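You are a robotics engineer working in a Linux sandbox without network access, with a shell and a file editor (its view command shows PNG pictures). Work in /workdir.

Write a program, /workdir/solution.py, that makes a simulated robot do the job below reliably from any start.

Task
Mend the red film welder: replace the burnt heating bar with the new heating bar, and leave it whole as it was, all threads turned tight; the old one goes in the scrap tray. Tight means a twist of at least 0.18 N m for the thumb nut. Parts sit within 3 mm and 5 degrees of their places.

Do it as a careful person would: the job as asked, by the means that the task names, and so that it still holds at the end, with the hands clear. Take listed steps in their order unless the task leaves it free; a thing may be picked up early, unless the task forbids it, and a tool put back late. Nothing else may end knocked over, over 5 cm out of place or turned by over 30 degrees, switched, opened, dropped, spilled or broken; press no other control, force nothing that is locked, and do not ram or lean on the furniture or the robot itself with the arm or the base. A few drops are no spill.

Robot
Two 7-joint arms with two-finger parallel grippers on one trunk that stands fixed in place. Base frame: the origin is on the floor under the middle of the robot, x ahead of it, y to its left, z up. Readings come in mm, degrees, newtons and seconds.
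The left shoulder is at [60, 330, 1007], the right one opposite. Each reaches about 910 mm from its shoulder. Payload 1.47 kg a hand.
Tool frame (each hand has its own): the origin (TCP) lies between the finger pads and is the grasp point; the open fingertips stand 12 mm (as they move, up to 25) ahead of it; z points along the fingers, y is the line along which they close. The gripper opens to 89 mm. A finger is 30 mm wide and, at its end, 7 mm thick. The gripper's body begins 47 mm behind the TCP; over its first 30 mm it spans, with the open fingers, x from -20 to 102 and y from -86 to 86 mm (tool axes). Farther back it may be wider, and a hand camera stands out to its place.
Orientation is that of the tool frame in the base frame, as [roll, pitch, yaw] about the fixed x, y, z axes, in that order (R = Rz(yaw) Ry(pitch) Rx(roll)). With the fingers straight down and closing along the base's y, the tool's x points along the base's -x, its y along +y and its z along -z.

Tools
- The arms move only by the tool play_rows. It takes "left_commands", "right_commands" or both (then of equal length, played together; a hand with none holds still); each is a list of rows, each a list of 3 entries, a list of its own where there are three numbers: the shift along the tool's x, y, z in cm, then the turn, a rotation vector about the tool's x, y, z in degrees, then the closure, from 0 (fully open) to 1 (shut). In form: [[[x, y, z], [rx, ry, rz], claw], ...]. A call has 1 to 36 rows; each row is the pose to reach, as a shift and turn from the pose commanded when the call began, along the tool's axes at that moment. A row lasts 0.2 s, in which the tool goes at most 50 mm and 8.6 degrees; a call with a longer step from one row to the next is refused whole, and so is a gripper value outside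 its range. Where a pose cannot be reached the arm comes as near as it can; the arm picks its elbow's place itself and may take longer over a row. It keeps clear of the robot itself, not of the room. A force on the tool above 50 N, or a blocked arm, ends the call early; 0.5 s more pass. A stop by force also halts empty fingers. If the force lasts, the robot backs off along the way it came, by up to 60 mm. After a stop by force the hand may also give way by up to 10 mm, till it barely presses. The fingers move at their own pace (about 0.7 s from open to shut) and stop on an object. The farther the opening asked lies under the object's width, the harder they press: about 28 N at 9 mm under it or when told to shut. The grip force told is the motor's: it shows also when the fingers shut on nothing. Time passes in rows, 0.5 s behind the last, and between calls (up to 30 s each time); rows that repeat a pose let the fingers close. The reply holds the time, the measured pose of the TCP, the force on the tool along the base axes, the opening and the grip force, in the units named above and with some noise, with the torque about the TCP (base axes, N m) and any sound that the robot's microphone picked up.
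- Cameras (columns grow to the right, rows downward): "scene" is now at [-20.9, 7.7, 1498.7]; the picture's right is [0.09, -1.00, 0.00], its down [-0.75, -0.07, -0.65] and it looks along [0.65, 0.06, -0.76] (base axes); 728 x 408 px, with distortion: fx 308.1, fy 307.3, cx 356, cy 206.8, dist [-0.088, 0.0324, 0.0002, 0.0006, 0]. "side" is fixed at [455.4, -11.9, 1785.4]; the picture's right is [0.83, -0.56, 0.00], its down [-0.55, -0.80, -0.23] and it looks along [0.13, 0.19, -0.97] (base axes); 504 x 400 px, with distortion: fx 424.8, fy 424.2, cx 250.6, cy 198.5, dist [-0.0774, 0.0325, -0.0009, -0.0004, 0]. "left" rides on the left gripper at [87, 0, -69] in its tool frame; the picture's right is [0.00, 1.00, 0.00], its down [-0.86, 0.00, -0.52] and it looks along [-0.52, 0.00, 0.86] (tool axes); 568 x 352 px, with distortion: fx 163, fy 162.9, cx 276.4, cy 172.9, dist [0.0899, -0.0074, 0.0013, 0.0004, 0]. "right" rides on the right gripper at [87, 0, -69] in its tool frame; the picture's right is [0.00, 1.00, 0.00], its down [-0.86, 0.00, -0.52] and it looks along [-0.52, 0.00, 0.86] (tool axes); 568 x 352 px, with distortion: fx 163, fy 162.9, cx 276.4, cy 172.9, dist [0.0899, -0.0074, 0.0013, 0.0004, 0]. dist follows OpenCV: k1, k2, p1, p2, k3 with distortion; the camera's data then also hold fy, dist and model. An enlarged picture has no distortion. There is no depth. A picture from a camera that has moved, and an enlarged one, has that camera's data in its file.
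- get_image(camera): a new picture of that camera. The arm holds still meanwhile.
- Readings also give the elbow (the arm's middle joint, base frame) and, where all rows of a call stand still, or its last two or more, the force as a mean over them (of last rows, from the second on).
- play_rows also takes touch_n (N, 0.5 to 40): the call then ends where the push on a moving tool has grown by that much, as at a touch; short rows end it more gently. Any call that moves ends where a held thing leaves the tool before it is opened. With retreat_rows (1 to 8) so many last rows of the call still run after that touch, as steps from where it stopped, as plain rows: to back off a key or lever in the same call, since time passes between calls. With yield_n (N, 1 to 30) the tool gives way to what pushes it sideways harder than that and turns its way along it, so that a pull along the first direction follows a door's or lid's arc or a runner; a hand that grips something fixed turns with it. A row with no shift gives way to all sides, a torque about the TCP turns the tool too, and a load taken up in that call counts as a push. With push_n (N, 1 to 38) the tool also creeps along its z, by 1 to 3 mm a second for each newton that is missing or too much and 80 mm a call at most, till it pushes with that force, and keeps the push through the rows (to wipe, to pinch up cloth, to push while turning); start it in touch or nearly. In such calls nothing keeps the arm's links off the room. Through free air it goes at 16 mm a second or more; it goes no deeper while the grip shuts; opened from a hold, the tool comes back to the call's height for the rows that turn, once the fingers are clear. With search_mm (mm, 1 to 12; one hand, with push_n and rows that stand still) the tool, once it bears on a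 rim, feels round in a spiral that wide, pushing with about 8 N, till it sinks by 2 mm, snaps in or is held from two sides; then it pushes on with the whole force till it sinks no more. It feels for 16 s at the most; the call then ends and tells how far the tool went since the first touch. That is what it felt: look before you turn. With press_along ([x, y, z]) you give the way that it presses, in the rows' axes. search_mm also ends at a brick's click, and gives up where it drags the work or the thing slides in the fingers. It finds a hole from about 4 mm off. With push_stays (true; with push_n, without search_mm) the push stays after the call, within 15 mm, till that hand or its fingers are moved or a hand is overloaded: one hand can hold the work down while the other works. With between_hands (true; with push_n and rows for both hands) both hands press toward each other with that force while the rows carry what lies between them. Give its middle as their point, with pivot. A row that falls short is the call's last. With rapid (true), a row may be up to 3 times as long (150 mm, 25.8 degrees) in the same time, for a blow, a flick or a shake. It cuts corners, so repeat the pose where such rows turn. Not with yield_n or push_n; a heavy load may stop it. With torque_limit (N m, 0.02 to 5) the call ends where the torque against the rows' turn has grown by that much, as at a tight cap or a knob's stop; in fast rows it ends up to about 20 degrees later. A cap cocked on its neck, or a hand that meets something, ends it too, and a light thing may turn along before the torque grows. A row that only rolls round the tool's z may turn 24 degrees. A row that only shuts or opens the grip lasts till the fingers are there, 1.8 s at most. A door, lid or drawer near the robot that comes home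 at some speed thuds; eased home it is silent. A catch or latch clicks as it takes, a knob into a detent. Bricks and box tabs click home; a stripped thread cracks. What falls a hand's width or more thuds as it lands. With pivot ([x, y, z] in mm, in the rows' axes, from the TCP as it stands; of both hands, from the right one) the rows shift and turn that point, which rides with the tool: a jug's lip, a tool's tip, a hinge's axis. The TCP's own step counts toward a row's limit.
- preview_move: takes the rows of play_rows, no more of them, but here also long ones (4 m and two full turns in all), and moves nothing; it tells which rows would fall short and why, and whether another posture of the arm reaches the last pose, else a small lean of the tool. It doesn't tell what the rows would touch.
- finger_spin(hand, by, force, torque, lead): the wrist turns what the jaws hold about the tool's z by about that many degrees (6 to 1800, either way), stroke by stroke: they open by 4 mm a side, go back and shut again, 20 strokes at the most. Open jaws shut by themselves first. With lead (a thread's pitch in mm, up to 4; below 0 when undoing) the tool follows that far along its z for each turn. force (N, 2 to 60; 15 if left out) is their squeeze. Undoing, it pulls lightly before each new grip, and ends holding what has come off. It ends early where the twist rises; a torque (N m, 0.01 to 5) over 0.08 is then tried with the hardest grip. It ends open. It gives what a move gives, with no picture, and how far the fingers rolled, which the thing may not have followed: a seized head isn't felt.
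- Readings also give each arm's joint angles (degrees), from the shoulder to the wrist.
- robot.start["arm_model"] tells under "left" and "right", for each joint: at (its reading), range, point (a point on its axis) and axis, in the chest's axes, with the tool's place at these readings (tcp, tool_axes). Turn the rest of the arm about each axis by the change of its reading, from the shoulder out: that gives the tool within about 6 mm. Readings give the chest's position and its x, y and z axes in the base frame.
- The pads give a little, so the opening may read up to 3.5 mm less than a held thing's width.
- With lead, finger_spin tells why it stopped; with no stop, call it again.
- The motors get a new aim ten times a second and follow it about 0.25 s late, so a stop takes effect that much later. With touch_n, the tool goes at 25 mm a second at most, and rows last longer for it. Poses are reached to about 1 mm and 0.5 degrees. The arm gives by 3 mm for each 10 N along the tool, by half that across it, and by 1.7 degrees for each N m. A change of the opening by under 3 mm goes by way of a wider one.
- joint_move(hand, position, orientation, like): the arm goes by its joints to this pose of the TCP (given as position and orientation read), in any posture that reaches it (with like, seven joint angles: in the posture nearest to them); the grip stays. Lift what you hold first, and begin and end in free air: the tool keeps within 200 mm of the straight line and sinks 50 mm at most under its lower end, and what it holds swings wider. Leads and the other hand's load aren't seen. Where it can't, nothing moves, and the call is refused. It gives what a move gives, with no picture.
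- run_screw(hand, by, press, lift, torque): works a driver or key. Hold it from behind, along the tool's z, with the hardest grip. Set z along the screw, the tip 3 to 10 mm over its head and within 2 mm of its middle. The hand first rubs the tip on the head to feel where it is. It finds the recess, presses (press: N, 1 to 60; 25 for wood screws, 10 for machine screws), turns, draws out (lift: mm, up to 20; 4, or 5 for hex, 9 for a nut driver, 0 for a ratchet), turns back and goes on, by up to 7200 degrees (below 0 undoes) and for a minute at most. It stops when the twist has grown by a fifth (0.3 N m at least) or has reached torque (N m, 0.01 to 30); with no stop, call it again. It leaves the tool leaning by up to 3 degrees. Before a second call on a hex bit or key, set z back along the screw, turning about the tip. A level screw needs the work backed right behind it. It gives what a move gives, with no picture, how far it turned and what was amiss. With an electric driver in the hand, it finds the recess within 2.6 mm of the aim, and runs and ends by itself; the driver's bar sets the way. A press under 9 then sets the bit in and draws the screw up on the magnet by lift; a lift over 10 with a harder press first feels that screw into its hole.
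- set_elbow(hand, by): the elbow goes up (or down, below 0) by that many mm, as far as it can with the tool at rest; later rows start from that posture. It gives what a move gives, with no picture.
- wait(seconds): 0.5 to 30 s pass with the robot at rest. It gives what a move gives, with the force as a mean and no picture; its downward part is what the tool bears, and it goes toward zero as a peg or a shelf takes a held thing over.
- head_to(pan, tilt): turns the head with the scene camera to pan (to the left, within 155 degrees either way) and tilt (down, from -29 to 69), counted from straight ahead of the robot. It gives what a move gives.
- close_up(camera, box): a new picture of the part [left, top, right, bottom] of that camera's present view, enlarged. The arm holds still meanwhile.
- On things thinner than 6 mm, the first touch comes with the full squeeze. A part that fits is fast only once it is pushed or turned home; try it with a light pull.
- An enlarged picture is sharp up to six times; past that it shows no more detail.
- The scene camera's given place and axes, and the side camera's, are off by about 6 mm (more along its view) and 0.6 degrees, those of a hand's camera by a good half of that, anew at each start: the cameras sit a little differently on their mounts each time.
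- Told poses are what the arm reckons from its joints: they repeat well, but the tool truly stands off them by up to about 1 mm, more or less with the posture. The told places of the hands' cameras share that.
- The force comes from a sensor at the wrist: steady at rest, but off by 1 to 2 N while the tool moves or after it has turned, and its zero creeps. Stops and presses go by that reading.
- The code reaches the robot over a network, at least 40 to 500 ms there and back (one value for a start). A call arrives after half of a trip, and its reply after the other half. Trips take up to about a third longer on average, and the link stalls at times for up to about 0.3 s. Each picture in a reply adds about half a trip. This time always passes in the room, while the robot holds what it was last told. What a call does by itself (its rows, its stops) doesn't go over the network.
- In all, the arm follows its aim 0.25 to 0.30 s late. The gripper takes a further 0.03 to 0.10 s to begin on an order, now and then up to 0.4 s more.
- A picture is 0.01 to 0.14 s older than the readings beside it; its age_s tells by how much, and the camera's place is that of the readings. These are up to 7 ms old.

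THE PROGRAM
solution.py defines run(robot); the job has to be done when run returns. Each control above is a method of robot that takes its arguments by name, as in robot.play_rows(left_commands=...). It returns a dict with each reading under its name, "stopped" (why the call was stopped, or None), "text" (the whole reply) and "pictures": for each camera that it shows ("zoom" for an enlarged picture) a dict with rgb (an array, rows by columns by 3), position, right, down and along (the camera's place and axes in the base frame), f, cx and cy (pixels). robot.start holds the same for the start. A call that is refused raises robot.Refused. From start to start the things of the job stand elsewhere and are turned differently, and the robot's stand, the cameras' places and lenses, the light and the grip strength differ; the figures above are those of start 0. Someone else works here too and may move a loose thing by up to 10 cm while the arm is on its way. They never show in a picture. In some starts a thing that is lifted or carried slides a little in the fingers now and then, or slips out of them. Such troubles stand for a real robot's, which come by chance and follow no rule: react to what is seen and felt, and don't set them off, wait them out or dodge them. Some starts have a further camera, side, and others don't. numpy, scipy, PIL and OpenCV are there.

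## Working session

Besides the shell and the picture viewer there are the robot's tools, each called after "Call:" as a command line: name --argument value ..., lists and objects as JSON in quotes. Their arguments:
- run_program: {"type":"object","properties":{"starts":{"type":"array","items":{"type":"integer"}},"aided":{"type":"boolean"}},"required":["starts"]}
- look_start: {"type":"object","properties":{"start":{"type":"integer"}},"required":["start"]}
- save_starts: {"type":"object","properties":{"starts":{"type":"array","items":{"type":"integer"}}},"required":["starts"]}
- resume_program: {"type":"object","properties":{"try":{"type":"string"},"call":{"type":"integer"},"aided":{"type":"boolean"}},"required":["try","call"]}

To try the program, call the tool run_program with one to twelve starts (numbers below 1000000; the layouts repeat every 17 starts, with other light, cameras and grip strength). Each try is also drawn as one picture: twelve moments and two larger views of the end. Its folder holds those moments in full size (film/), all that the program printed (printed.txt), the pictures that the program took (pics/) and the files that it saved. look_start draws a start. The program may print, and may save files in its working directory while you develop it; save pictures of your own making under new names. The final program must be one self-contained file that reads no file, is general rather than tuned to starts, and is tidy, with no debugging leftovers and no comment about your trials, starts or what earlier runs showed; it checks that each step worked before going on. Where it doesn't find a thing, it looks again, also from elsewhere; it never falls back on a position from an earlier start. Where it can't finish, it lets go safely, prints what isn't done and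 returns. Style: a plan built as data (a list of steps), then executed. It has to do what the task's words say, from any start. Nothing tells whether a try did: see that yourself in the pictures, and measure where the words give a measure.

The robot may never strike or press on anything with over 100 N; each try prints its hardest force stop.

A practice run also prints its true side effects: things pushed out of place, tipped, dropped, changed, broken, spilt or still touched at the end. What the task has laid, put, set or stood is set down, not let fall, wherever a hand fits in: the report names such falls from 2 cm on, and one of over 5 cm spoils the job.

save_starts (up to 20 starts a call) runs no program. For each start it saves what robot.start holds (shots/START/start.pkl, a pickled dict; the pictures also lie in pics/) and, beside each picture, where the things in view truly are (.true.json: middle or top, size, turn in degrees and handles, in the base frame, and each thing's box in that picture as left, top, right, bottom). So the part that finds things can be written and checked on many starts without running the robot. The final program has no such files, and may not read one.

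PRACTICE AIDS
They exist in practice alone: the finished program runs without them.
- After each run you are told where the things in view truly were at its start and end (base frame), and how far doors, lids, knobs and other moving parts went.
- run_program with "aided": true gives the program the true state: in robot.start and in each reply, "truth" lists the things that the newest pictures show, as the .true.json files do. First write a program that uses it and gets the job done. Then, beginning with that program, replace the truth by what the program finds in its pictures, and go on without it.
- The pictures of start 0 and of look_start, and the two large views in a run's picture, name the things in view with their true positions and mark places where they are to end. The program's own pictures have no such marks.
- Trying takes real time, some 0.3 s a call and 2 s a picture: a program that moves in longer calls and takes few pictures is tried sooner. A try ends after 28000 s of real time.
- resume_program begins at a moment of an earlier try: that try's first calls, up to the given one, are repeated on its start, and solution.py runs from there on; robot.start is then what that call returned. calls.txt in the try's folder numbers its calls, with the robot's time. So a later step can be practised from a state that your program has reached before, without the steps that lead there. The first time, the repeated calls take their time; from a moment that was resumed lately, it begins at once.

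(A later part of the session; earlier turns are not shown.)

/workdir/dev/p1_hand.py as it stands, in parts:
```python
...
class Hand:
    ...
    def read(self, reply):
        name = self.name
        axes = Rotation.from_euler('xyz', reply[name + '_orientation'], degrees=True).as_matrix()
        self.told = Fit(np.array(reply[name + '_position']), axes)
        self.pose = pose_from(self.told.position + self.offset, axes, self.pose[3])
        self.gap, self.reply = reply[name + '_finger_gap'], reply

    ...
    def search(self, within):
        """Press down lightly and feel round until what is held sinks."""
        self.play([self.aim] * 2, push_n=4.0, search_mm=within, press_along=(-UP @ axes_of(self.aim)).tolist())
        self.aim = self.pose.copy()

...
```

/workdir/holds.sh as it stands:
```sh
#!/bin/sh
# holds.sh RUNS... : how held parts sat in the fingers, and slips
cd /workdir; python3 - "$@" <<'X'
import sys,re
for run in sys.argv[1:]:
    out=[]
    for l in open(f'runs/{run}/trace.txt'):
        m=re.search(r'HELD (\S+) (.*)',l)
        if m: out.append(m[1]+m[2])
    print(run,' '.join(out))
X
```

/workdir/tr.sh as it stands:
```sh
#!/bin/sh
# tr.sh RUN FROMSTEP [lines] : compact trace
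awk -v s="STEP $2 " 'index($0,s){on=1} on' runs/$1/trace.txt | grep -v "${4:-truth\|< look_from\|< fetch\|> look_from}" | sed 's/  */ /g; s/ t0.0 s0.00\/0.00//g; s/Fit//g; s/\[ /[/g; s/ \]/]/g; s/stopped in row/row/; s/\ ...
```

Call:
run_program --starts '[2,3,4,5,7,8,10,11,12,14,15,16]' --aided true

```text
start 2: the program ran to its end; ended at 1204 s after 421 calls; force stops 0; side effects: none; picture: runs/017_start2/film.png
truly, at the start (base frame, mm): red film welder middle [741.0, 171.0, 785.0], turned -76.0 degrees; new heating bar middle [705.0, -103.0, 754.0], turned -92.0 degrees; bar cover middle [748.0, 142.0, 796.0], turned -76.0 degrees; thumb nut middle [726.0, 235.0, 807.0], turned -76.0 degrees; thumb nut middle [770.0, 50.0, 807.0], turned -76.0 degrees; burnt heating bar middle [748.0, 142.0, 788.0], turned -76.0 degrees; scrap tray top [586.0, 445.0, 744.0], turned -92.0 degrees
truly, at the end (base frame, mm): red film welder middle [740.0, 171.0, 785.0], turned -77.0 degrees; new heating bar middle [748.0, 142.0, 788.0], turned -77.0 degrees; bar cover middle [747.0, 143.0, 796.0], turned -76.0 degrees; thumb nut middle [725.0, 234.0, 807.0], turned -70.0 degrees; thumb nut middle [769.0, 49.0, 807.0], turned -43.0 degrees; burnt heating bar middle [583.0, 444.0, 748.0], turned 88.0 degrees; scrap tray top [586.0, 445.0, 744.0], turned -92.0 degrees; scrap tray middle [586.0, 445.0, 752.0], turned -92.0 degrees; film welder arm middle [697.0, 354.0, 962.0], turned to 112.0 degrees (shut 0.0, open 112.0)
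truly, parts that move: film welder arm turns from 0 (shut) to 112 (open) degrees: 112 at the start, 112 to 112 on the way, 112 at the end
fit the new heating bar: the new heating bar does not go over the studs
The welder is mended.
t=1204

start 3: the program ran to its end; ended at 77 s after 59 calls; force stops 0; side effects: none; picture: runs/017_start3/film.png
truly, at the start (base frame, mm): red film welder middle [721.0, 186.0, 785.0], turned -79.0 degrees; new heating bar middle [722.0, -192.0, 754.0], turned -89.0 degrees; bar cover middle [727.0, 156.0, 796.0], turned -79.0 degrees; thumb nut middle [710.0, 250.0, 807.0], turned -79.0 degrees; thumb nut middle [744.0, 63.0, 807.0], turned -79.0 degrees; burnt heating bar middle [727.0, 156.0, 788.0], turned -79.0 degrees; scrap tray top [574.0, 349.0, 744.0], turned -89.0 degrees; film welder arm middle [687.0, 371.0, 962.0], turned to 112.0 degrees (shut 0.0, open 112.0); scrap tray middle [574.0, 349.0, 752.0], turned -89.0 degrees
truly, at the end (base frame, mm): red film welder middle [744.0, 287.0, 785.0], turned -65.0 degrees; new heating bar middle [722.0, -192.0, 754.0], turned -89.0 degrees; bar cover middle [757.0, 259.0, 796.0], turned -65.0 degrees; thumb nut middle [717.0, 346.0, 807.0], turned -65.0 degrees; thumb nut middle [797.0, 173.0, 807.0], turned -65.0 degrees; burnt heating bar middle [757.0, 259.0, 788.0], turned -65.0 degrees; scrap tray top [574.0, 349.0, 744.0], turned -89.0 degrees; film welder arm middle [666.0, 457.0, 962.0], turned to 112.0 degrees (shut 0.0, open 112.0); scrap tray middle [574.0, 349.0, 752.0], turned -89.0 degrees
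truly, parts that move: film welder arm turns from 0 (shut) to 112 (open) degrees: 112 at the start, 112 to 112 on the way, 112 at the end
look closely at the welder: the pictures of the left camera do not agree
look closely at the welder: the welder is not where it was
look closely at the welder: the welder is not where it was
look closely at the welder: the welder is not where it was
look closely at the welder: the welder is not where it was
look closely at the welder: the welder is not where it was
Not done: look closely at the welder; take off the outer thumb nut; take off the thumb nut at the hinge; take off the bar cover; put the burnt heating bar in the scrap tray; fit the new heating bar; fit the bar cover; screw on the thumb nut at the hinge; screw on the outer thumb nut; take the hands clear
t=77

start 4: the program ran to its end; ended at 490 s after 197 calls; force stops 0; side effects: none; picture: runs/017_start4/film.png
truly, at the start (base frame, mm): red film welder middle [701.0, -124.0, 785.0], turned -76.0 degrees; new heating bar middle [812.0, -356.0, 754.0], turned -89.0 degrees; bar cover middle [709.0, -153.0, 796.0], turned -76.0 degrees; thumb nut middle [685.0, -61.0, 807.0], turned -76.0 degrees; thumb nut middle [732.0, -245.0, 807.0], turned -76.0 degrees; burnt heating bar middle [709.0, -153.0, 788.0], turned -76.0 degrees; scrap tray top [666.0, 186.0, 744.0], turned -89.0 degrees; film welder arm middle [655.0, 58.0, 962.0], turned to 112.0 degrees (shut 0.0, open 112.0); scrap tray middle [666.0, 186.0, 752.0], turned -89.0 degrees
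truly, at the end (base frame, mm): red film welder middle [701.0, -124.0, 785.0], turned -76.0 degrees; new heating bar middle [812.0, -356.0, 754.0], turned -89.0 degrees; bar cover middle [689.0, -186.0, 788.0], turned -74.0 degrees; thumb nut middle [741.0, -460.0, 747.0], turned -30.0 degrees; thumb nut middle [742.0, -339.0, 747.0], turned -30.0 degrees; burnt heating bar middle [708.0, -153.0, 788.0], turned -76.0 degrees; scrap tray top [666.0, 186.0, 744.0], turned -89.0 degrees
truly, parts that move: film welder arm turns from 0 (shut) to 112 (open) degrees: 112 at the start, 112 to 112 on the way, 112 at the end
take off the bar cover: the bar cover slipped out of the fingers
take off the bar cover: the right hand cannot get a view
take off the bar cover: the right hand cannot get a view
take off the bar cover: the right hand cannot get a view
take off the bar cover: the right hand cannot get a view
take off the bar cover: the right hand cannot get a view
Not done: take off the bar cover; put the burnt heating bar in the scrap tray; fit the new heating bar; fit the bar cover; screw on the thumb nut at the hinge; screw on the outer thumb nut; take the hands clear
t=490

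start 5: the program ran to its end; ended at 868 s after 343 calls; force stops 0; side effects: none; picture: runs/017_start5/film.png
truly, at the start (base frame, mm): red film welder middle [720.0, 140.0, 785.0], turned -109.0 degrees; new heating bar middle [709.0, -202.0, 754.0], turned -91.0 degrees; bar cover middle [710.0, 111.0, 796.0], turned -109.0 degrees; thumb nut middle [741.0, 201.0, 807.0], turned -109.0 degrees; thumb nut middle [679.0, 22.0, 807.0], turned -109.0 degrees; burnt heating bar middle [710.0, 111.0, 788.0], turned -109.0 degrees; scrap tray top [587.0, 346.0, 744.0], turned -91.0 degrees; film welder arm middle [782.0, 317.0, 962.0], turned to 112.0 degrees (shut 0.0, open 112.0); scrap tray middle [587.0, 346.0, 752.0], turned -91.0 degrees; welder repair board middle [686.0, 83.0, 740.0], turned -91.0 degrees
truly, at the end (base frame, mm): red film welder middle [715.0, 141.0, 785.0], turned -111.0 degrees; new heating bar middle [704.0, 112.0, 788.0], turned -111.0 degrees; bar cover middle [704.0, 113.0, 796.0], turned -111.0 degrees; thumb nut middle [738.0, 201.0, 807.0], turned -77.0 degrees; thumb nut middle [670.0, 24.0, 807.0], turned -15.0 degrees; burnt heating bar middle [585.0, 345.0, 748.0], turned -92.0 degrees; scrap tray top [587.0, 346.0, 744.0], turned -91.0 degrees; scrap tray middle [587.0, 346.0, 752.0], turned -91.0 degrees
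truly, parts that move: film welder arm turns from 0 (shut) to 112 (open) degrees: 112 at the start, 112 to 112 on the way, 112 at the end
The welder is mended.
t=868

start 7: the program ran to its end; ended at 1031 s after 416 calls; force stops 0; side effects: none; picture: runs/017_start7/film.png
truly, at the start (base frame, mm): red film welder middle [720.0, 126.0, 785.0], turned -89.0 degrees; new heating bar middle [724.0, -229.0, 754.0], turned -90.0 degrees; bar cover middle [720.0, 96.0, 796.0], turned -89.0 degrees; thumb nut middle [719.0, 191.0, 807.0], turned -89.0 degrees; thumb nut middle [722.0, 1.0, 807.0], turned -89.0 degrees; burnt heating bar middle [720.0, 96.0, 788.0], turned -89.0 degrees; scrap tray top [585.0, 315.0, 744.0], turned -90.0 degrees; film welder arm middle [717.0, 314.0, 962.0], turned to 112.0 degrees (shut 0.0, open 112.0); scrap tray middle [585.0, 315.0, 752.0], turned -90.0 degrees; welder repair board middle [692.0, 55.0, 740.0], turned -90.0 degrees
truly, at the end (base frame, mm): red film welder middle [719.0, 126.0, 785.0], turned -89.0 degrees; new heating bar middle [720.0, 96.0, 788.0], turned -89.0 degrees; bar cover middle [720.0, 97.0, 796.0], turned -90.0 degrees; thumb nut middle [718.0, 191.0, 807.0], turned -51.0 degrees; thumb nut middle [721.0, 1.0, 807.0], turned 123.0 degrees; burnt heating bar middle [583.0, 318.0, 748.0], turned -90.0 degrees; scrap tray top [585.0, 315.0, 744.0], turned -90.0 degrees
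truly, parts that move: film welder arm turns from 0 (shut) to 112 (open) degrees: 112 at the start, 112 to 112 on the way, 112 at the end
fit the bar cover: the bar cover slipped out of the fingers
The welder is mended.
t=1031

start 8: the program ran to its end; ended at 794 s after 369 calls; force stops 0; side effects: none; picture: runs/017_start8/film.png
truly, at the start (base frame, mm): red film welder middle [721.0, 182.0, 785.0], turned -94.0 degrees; new heating bar middle [719.0, -177.0, 754.0], turned -88.0 degrees; bar cover middle [718.0, 152.0, 796.0], turned -94.0 degrees; thumb nut middle [726.0, 247.0, 807.0], turned -94.0 degrees; thumb nut middle [711.0, 57.0, 807.0], turned -94.0 degrees; burnt heating bar middle [718.0, 152.0, 788.0], turned -94.0 degrees; scrap tray top [567.0, 363.0, 744.0], turned -88.0 degrees; film welder arm middle [735.0, 369.0, 962.0], turned to 112.0 degrees (shut 0.0, open 112.0); scrap tray middle [567.0, 363.0, 752.0], turned -88.0 degrees; welder repair board middle [680.0, 107.0, 740.0], turned -88.0 degrees
truly, at the end (base frame, mm): red film welder middle [720.0, 182.0, 785.0], turned -95.0 degrees; new heating bar middle [718.0, 152.0, 788.0], turned -94.0 degrees; bar cover middle [718.0, 152.0, 796.0], turned -94.0 degrees; thumb nut middle [725.0, 246.0, 807.0], turned 2.0 degrees; thumb nut middle [710.0, 57.0, 807.0], turned -121.0 degrees; burnt heating bar middle [564.0, 364.0, 748.0], turned 91.0 degrees; scrap tray top [567.0, 363.0, 744.0], turned -88.0 degrees; scrap tray middle [567.0, 363.0, 752.0], turned -88.0 degrees
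truly, parts that move: film welder arm turns from 0 (shut) to 112 (open) degrees: 112 at the start, 112 to 112 on the way, 112 at the end
take off the outer thumb nut: the outer thumb nut slipped out of the fingers
take off the thumb nut at the hinge: the thumb nut at the hinge slipped out of the fingers
The welder is mended.
t=794

start 10: the program ran to its end; ended at 1099 s after 455 calls; force stops 0; side effects: none; picture: runs/017_start10/film.png
truly, at the start (base frame, mm): red film welder middle [723.0, 130.0, 785.0], turned -72.0 degrees; new heating bar middle [691.0, -252.0, 754.0], turned -92.0 degrees; bar cover middle [732.0, 101.0, 796.0], turned -72.0 degrees; thumb nut middle [703.0, 191.0, 807.0], turned -72.0 degrees; thumb nut middle [761.0, 10.0, 807.0], turned -72.0 degrees; burnt heating bar middle [732.0, 101.0, 788.0], turned -72.0 degrees; scrap tray top [573.0, 297.0, 744.0], turned -92.0 degrees; film welder arm middle [666.0, 308.0, 962.0], turned to 112.0 degrees (shut 0.0, open 112.0); scrap tray middle [573.0, 297.0, 752.0], turned -92.0 degrees
truly, at the end (base frame, mm): red film welder middle [723.0, 130.0, 785.0], turned -72.0 degrees; new heating bar middle [731.0, 102.0, 788.0], turned -72.0 degrees; bar cover middle [732.0, 101.0, 796.0], turned -72.0 degrees; thumb nut middle [703.0, 192.0, 807.0], turned -35.0 degrees; thumb nut middle [761.0, 11.0, 807.0], turned 22.0 degrees; burnt heating bar middle [570.0, 297.0, 748.0], turned -93.0 degrees; scrap tray top [573.0, 297.0, 744.0], turned -92.0 degrees; film welder arm middle [666.0, 309.0, 962.0], turned to 112.0 degrees (shut 0.0, open 112.0)
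truly, parts that move: film welder arm turns from 0 (shut) to 112 (open) degrees: 112 at the start, 112 to 112 on the way, 112 at the end
put the burnt heating bar in the scrap tray: the burnt heating bar slipped out of the fingers
The welder is mended.
t=1099

start 11: the program ran to its end; ended at 1007 s after 372 calls; force stops 0; side effects: none; picture: runs/017_start11/film.png
truly, at the start (base frame, mm): red film welder middle [735.0, 152.0, 785.0], turned -93.0 degrees; new heating bar middle [731.0, -149.0, 754.0], turned -89.0 degrees; bar cover middle [733.0, 122.0, 796.0], turned -93.0 degrees; thumb nut middle [738.0, 217.0, 807.0], turned -93.0 degrees; thumb nut middle [729.0, 27.0, 807.0], turned -93.0 degrees; burnt heating bar middle [733.0, 122.0, 788.0], turned -93.0 degrees; scrap tray top [620.0, 263.0, 744.0], turned 94.0 degrees
truly, at the end (base frame, mm): red film welder middle [735.0, 152.0, 785.0], turned -93.0 degrees; new heating bar middle [732.0, 123.0, 788.0], turned -93.0 degrees; bar cover middle [733.0, 123.0, 796.0], turned -93.0 degrees; thumb nut middle [738.0, 217.0, 807.0], turned -178.0 degrees; thumb nut middle [727.0, 27.0, 807.0], turned 62.0 degrees; burnt heating bar middle [617.0, 265.0, 748.0], turned -86.0 degrees; scrap tray top [620.0, 263.0, 744.0], turned 94.0 degrees
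truly, parts that move: film welder arm turns from 0 (shut) to 112 (open) degrees: 112 at the start, 112 to 112 on the way, 112 at the end
take off the bar cover: the bar cover slipped out of the fingers
The welder is mended.
t=1007

start 12: the program ran to its end; ended at 727 s after 320 calls; force stops 0; side effects: none; picture: runs/017_start12/film.png
truly, at the start (base frame, mm): red film welder middle [681.0, 67.0, 785.0], turned -87.0 degrees; new heating bar middle [701.0, -273.0, 754.0], turned -92.0 degrees; bar cover middle [682.0, 37.0, 796.0], turned -87.0 degrees; thumb nut middle [677.0, 132.0, 807.0], turned -87.0 degrees; thumb nut middle [688.0, -57.0, 807.0], turned -87.0 degrees; burnt heating bar middle [682.0, 37.0, 788.0], turned -87.0 degrees; scrap tray top [582.0, 275.0, 744.0], turned -92.0 degrees; film welder arm middle [670.0, 255.0, 962.0], turned to 112.0 degrees (shut 0.0, open 112.0); scrap tray middle [582.0, 275.0, 752.0], turned -92.0 degrees; welder repair board middle [679.0, 12.0, 740.0], turned -92.0 degrees
truly, at the end (base frame, mm): red film welder middle [680.0, 67.0, 785.0], turned -87.0 degrees; new heating bar middle [681.0, 38.0, 788.0], turned -87.0 degrees; bar cover middle [682.0, 37.0, 796.0], turned -87.0 degrees; thumb nut middle [676.0, 132.0, 807.0], turned -50.0 degrees; thumb nut middle [686.0, -58.0, 807.0], turned 9.0 degrees; burnt heating bar middle [580.0, 277.0, 748.0], turned -92.0 degrees; scrap tray top [582.0, 275.0, 744.0], turned -92.0 degrees; film welder arm middle [670.0, 255.0, 962.0], turned to 112.0 degrees (shut 0.0, open 112.0)
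truly, parts that move: film welder arm turns from 0 (shut) to 112 (open) degrees: 112 at the start, 112 to 112 on the way, 112 at the end
The welder is mended.
t=727

start 14: the program ran to its end; ended at 802 s after 331 calls; force stops 0; side effects: none; picture: runs/017_start14/film.png
truly, at the start (base frame, mm): red film welder middle [606.0, -75.0, 785.0], turned -97.0 degrees; new heating bar middle [721.0, -317.0, 754.0], turned -89.0 degrees; bar cover middle [603.0, -105.0, 796.0], turned -97.0 degrees; thumb nut middle [614.0, -11.0, 807.0], turned -97.0 degrees; thumb nut middle [591.0, -200.0, 807.0], turned -97.0 degrees; burnt heating bar middle [603.0, -105.0, 788.0], turned -97.0 degrees; scrap tray top [579.0, 226.0, 744.0], turned -89.0 degrees; film welder arm middle [629.0, 111.0, 962.0], turned to 112.0 degrees (shut 0.0, open 112.0); scrap tray middle [579.0, 226.0, 752.0], turned -89.0 degrees; welder repair board middle [687.0, -32.0, 740.0], turned -89.0 degrees
truly, at the end (base frame, mm): red film welder middle [606.0, -76.0, 785.0], turned -97.0 degrees; new heating bar middle [602.0, -105.0, 788.0], turned -97.0 degrees; bar cover middle [603.0, -106.0, 796.0], turned -97.0 degrees; thumb nut middle [614.0, -11.0, 807.0], turned 1.0 degrees; thumb nut middle [591.0, -200.0, 807.0], turned -121.0 degrees; burnt heating bar middle [577.0, 228.0, 748.0], turned -90.0 degrees; scrap tray top [579.0, 226.0, 744.0], turned -89.0 degrees
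truly, parts that move: film welder arm turns from 0 (shut) to 112 (open) degrees: 112 at the start, 112 to 112 on the way, 112 at the end
The welder is mended.
t=802

start 15: the program ran to its end; ended at 1051 s after 402 calls; force stops 0; side effects: none; picture: runs/017_start15/film.png
truly, at the start (base frame, mm): red film welder middle [710.0, 158.0, 785.0], turned -87.0 degrees; new heating bar middle [710.0, -133.0, 754.0], turned -88.0 degrees; bar cover middle [712.0, 128.0, 796.0], turned -87.0 degrees; thumb nut middle [707.0, 223.0, 807.0], turned -87.0 degrees; thumb nut middle [717.0, 33.0, 807.0], turned -87.0 degrees; burnt heating bar middle [712.0, 128.0, 788.0], turned -87.0 degrees; scrap tray top [554.0, 406.0, 744.0], turned -88.0 degrees; film welder arm middle [700.0, 345.0, 962.0], turned to 112.0 degrees (shut 0.0, open 112.0); scrap tray middle [554.0, 406.0, 752.0], turned -88.0 degrees; welder repair board middle [669.0, 150.0, 740.0], turned -88.0 degrees
truly, at the end (base frame, mm): red film welder middle [711.0, 158.0, 785.0], turned -87.0 degrees; new heating bar middle [713.0, 127.0, 788.0], turned -87.0 degrees; bar cover middle [713.0, 127.0, 796.0], turned -87.0 degrees; thumb nut middle [708.0, 222.0, 807.0], turned -84.0 degrees; thumb nut middle [717.0, 33.0, 807.0], turned 71.0 degrees; burnt heating bar middle [552.0, 405.0, 748.0], turned 92.0 degrees; scrap tray top [554.0, 406.0, 744.0], turned -88.0 degrees; scrap tray middle [554.0, 406.0, 752.0], turned -88.0 degrees; film welder arm middle [701.0, 345.0, 962.0], turned to 112.0 degrees (shut 0.0, open 112.0)
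truly, parts that move: film welder arm turns from 0 (shut) to 112 (open) degrees: 112 at the start, 112 to 112 on the way, 112 at the end
The welder is mended.
t=1051

start 16: the program ran to its end; ended at 522 s after 253 calls; force stops 0; side effects: none; picture: runs/017_start16/film.png
truly, at the start (base frame, mm): red film welder middle [723.0, 157.0, 785.0], turned -86.0 degrees; new heating bar middle [723.0, -255.0, 754.0], turned -90.0 degrees; bar cover middle [725.0, 127.0, 796.0], turned -86.0 degrees; thumb nut middle [719.0, 221.0, 807.0], turned -86.0 degrees; thumb nut middle [732.0, 32.0, 807.0], turned -86.0 degrees; burnt heating bar middle [725.0, 127.0, 788.0], turned -86.0 degrees; scrap tray top [593.0, 291.0, 744.0], turned -90.0 degrees; film welder arm middle [710.0, 344.0, 962.0], turned to 112.0 degrees (shut 0.0, open 112.0); scrap tray middle [593.0, 291.0, 752.0], turned -90.0 degrees
truly, at the end (base frame, mm): red film welder middle [723.0, 156.0, 785.0], turned -86.0 degrees; new heating bar middle [723.0, -255.0, 754.0], turned -90.0 degrees; bar cover middle [725.0, 126.0, 796.0], turned -86.0 degrees; thumb nut middle [721.0, 206.0, 814.0], turned 17.0 degrees; thumb nut middle [679.0, -67.0, 747.0], turned 60.0 degrees; burnt heating bar middle [725.0, 126.0, 788.0], turned -86.0 degrees; scrap tray top [593.0, 291.0, 744.0], turned -90.0 degrees; film welder arm middle [710.0, 344.0, 962.0], turned to 112.0 degrees (shut 0.0, open 112.0)
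truly, parts that move: film welder arm turns from 0 (shut) to 112 (open) degrees: 112 at the start, 112 to 112 on the way, 112 at the end
take off the thumb nut at the hinge: the thumb nut at the hinge slipped out of the fingers
take off the thumb nut at the hinge: the thumb nut at the hinge is not to be seen
take off the thumb nut at the hinge: the thumb nut at the hinge is not to be seen
take off the thumb nut at the hinge: the thumb nut at the hinge is not to be seen
take off the thumb nut at the hinge: the thumb nut at the hinge is not to be seen
take off the thumb nut at the hinge: the thumb nut at the hinge is not to be seen
Not done: take off the thumb nut at the hinge; take off the bar cover; put the burnt heating bar in the scrap tray; fit the new heating bar; fit the bar cover; screw on the thumb nut at the hinge; screw on the outer thumb nut; take the hands clear
t=522
```

```bash
cd /workdir; ./holds.sh $(cd runs; ls -d 017*); cat > slips.sh <<'E'
#!/bin/sh
cd /workdir; for r in "$@"; do python3 - $r <<'X'
import sys,re
L=open(f'runs/{sys.argv[1]}/trace.txt').read().split('\n')
for i,l in enumerate(L):
    if 'left the tool' in l:
        j=max(k for k in range(i) if '> lift' in L[k]); name=re.search(r'lift \[\w+, ([^,]*)',L[j])[1]
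        p0=[re.search(r'(\[[^\]]*\]) \[',x)[1] for x in L[j-4:j] if re.search(r' c\d+ ',x)][-1:]
        key='nut' if 'nut' in name else name
        tr=[x.split('truth')[1] for x in L[i+1:i+12] if 'truth' in x and key in x][:2]
        print(sys.argv[1],name,'lift at',L[j].split()[0],p0,'| stop',l.split()[0],re.search(r'n\d+',l)[0],re.search(r'(\[[^\]]*\]) \[',l)[1],re.search(r'row \d+',l)[0],'|',tr)
X
done
E
chmod +x slips.sh; ./slips.sh $(cd runs; ls -d 016* 017*) | sed 's/\.0//g'; ./tr.sh 017_start3 1 34 "< look_from\|> look_from\|truth [^r]\|camera\|find ("
```

```text
017_start10 outer[-2.7 -0.8  0.2] t0.1 bar:unseen burnt:unseen bar:unseen bar:unseen
017_start11 thumb[ 0.9  0.1 -6.5] t0.1 bar:unseen new:unseen new:unseen thumb[ 0.6 -0.  -3.6] t0.0
017_start12 new:unseen new[-0.2  0.3 -4.6] t3.7 thumb[-1.6 -0.3 -1.4] t0.0 outer[ 0.3 -0.  -2.7] t0.0
017_start14 burnt[ 0.1 -0.  -1.6] t0.5
017_start15 outer[1.5 0.6 2.4] t0.0 thumb[ 0.3  0.2 -2.8] t0.0 outer[-1.6 -0.3 -1.6] t0.0 outer[4.5 1.4 0.1] t0.1
017_start16 
017_start2 outer[-2.6 -0.5 -3.3] t0.1 burnt:unseen new[-7.7  0.4 -0.7] t2.3 new:unseen new:unseen new:unseen new:unseen new:unseen
017_start3 
017_start4 thumb[-0.1  0.1  1.7] t0.1
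017_start5 bar:unseen new:unseen new:unseen bar:unseen bar:unseen
017_start7 bar:unseen bar:unseen bar:unseen
017_start8 bar:unseen bar:unseen bar:unseen new[ 0.1  0.  -1.8] t0.2
016_start13 bar cover lift at 315.6 ['[734.8, 186.7, 817.9]'] | stop 321.9 n8 [612.1, 160.8, 815.4] row 8 | [' bar cover [645, 171, 744] -93 0']
016_start6 bar cover lift at 280.7 ['[713.2, 205.3, 820.3]'] | stop 287.4 n17 [604.1, -88.1, 864.9] row 13 | [' bar cover [610, 7, 750] -91 29']
017_start10 burnt heating bar lift at 488.5 ['[725.9, 120.2, 810.8]'] | stop 491.1 n8 [725.7, 119.3, 843] row 8 | []
017_start11 bar cover lift at 393.9 ['[733.8, 122.1, 819.6]'] | stop 416.3 n24 [670.1, 481.6, 867.1] row 19 | [' bar cover [669, 483, 744] -74 0']
017_start16 thumb nut at the hinge lift at 359.2 ['[718.1, 221.8, 835.7]'] | stop 362.6 n1 [717.8, 221.5, 876.5] row 1 | [' thumb nut [721, 206, 814] 17 90']
017_start4 bar cover lift at 297.4 ['[708.4, -153.1, 818.1]'] | stop 303.6 n11 [684.9, -290.7, 865] row 7 | [' bar cover [689, -186, 788] -74 0']
017_start7 bar cover lift at 567.4 ['[579.4, -225.5, 778.9]'] | stop 572.7 n14 [602.9, -124.6, 871.6] row 7 | [' bar cover [558, -228, 750] -119 4']
017_start8 outer thumb nut lift at 138.8 ['[711, 56.4, 834.8]'] | stop 141.3 n8 [711.2, 56.5, 865.3] row 8 | [' thumb nut [711, 57, 813] 146 0']
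017_start8 thumb nut at the hinge lift at 297.4 ['[726.1, 246.1, 833.7]'] | stop 304.1 n18 [585.7, 295.2, 868.8] row 9 | [' thumb nut [623, 213, 747] 39 0']
 5.1 STEP 1 call 10
 5.1 > prepare []
 5.1 < plan_strokes [outer thumb nut, [left, right]] -> [left, 14, -81, 39] 
 5.1 > calibrate [left, outer thumb nut]
 5.1 > refind_welder [left]
 [753.19 42.39 784.]], 170]
 17.1 c11 l n9 [667.3, 180.3, 954.2] [-179.9, -0.1, -13.6] g88.9/0 F [-0.3, -0.1, 0.1]
 17.1 #9 find_welder [., [731.64 159.42 0.], 150, -79.57] -> ([715.53 200.25 0.] y-79.1 t0.0 s0.74/1.00) 
 [737.99 83.38 784.]], 210]
 18.7 c13 l n2 [649.9, 218.1, 994.3] [180.0, 0.1, -11.0] g88.9/0 F [-0.2, -0.2, 0.0]
 18.7 #10 find_welder [., [715.53 200.25 0.], 150, -79.12] -> ([709.45 231.42 0.] y-78.6 t0.0 s0.68/1.00) 
 [733.02 114.77 784.]], 190]
 20.1 c15 l n2 [643.3, 246.4, 972.9] [-179.9, 0.1, -8.1] g88.9/0 F [-0.5, -0.2, 0.6]
 20.1 #11 find_welder [., [709.45 231.42 0.], 150, -78.58] -> ([707.86 238.39 0.] y-77.9 t0.0 s0.63/1.00) 
 22.8 c17 l n8 [691.4, 321.8, 879.6] [-179.2, 2.1, -111.1] g69.8/0 F [-1.1, -10.1, 11.7]
 22.8 truth red film welder [730.0, 188.0, 790.0] -80.0 11
 22.8 #12 find [([687.93 331.27 814.] y102.1), 20] -> ([702.71 339.93 812.05] y107.2 t0.0 s0.43/1.00) 
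 24.8 c19 l n6 [723.5, 408.0, 879.0] [178.5, 0.1, -39.6] g69.8/0 F [0.8, -8.5, 5.4]
 24.8 truth red film welder [754.0, 291.0, 791.0] -65.0 12
 24.8 #13 find [([687.93 331.27 814.] y102.1), 20] -> ([670.9 338.26 811.95] y103.2 t0.0 s0.40/1.00) 
 26.7 c21 l n4 [705.6, 317.5, 866.2] [179.3, 0.5, 1.0] g69.8/0 F [-0.2, -0.4, 0.3]
 26.7 truth red film welder [744.0, 287.0, 785.0] -65.0 0
 26.7 #14 find [([687.93 331.27 814.] y102.1), 20] -> ([683.14 347.84 812.46] y96.6 t0.0 s0.45/1.00) 
 28.1 c23 l n3 [627.7, 261.7, 934.1] [180.0, -0.1, 0.2] g69.8/0 F [-0.6, -0.5, 0.3]
 28.1 #15 find [([687.93 331.27 814.] y102.1), 20] -> ([690.13 344.56 813.62] y112.7 t0.0 s0.38/1.00) 
 30.0 c25 l n5 [678.8, 255.0, 878.5] [-179.8, 0.2, 60.0] g69.8/0 F [-0.4, -0.3, 0.0]
 30.0 #16 find [([687.93 331.27 814.] y102.1), 20] -> ([707.22 335.41 814.52] y128.3 t0.0 s0.41/1.00) 
 32.5 c27 l n6 [669.0, 324.1, 868.6] [179.9, 0.3, 130.1] g69.8/0 F [-0.1, -0.2, 0.3]
 32.5 #17 find [([687.93 331.27 814.] y102.1), 20] -> ([685.52 350.26 814.05] y111.2 t0.0 s0.34/1.00) 
 32.5 > recover []
 32.5 STEP 1 call 28
 32.5 > prepare []
 32.5 < plan_strokes [outer thumb nut, [left, right]] -> [left, 0, -150, 120] 
 32.5 > calibrate [left, outer thumb nut]
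```

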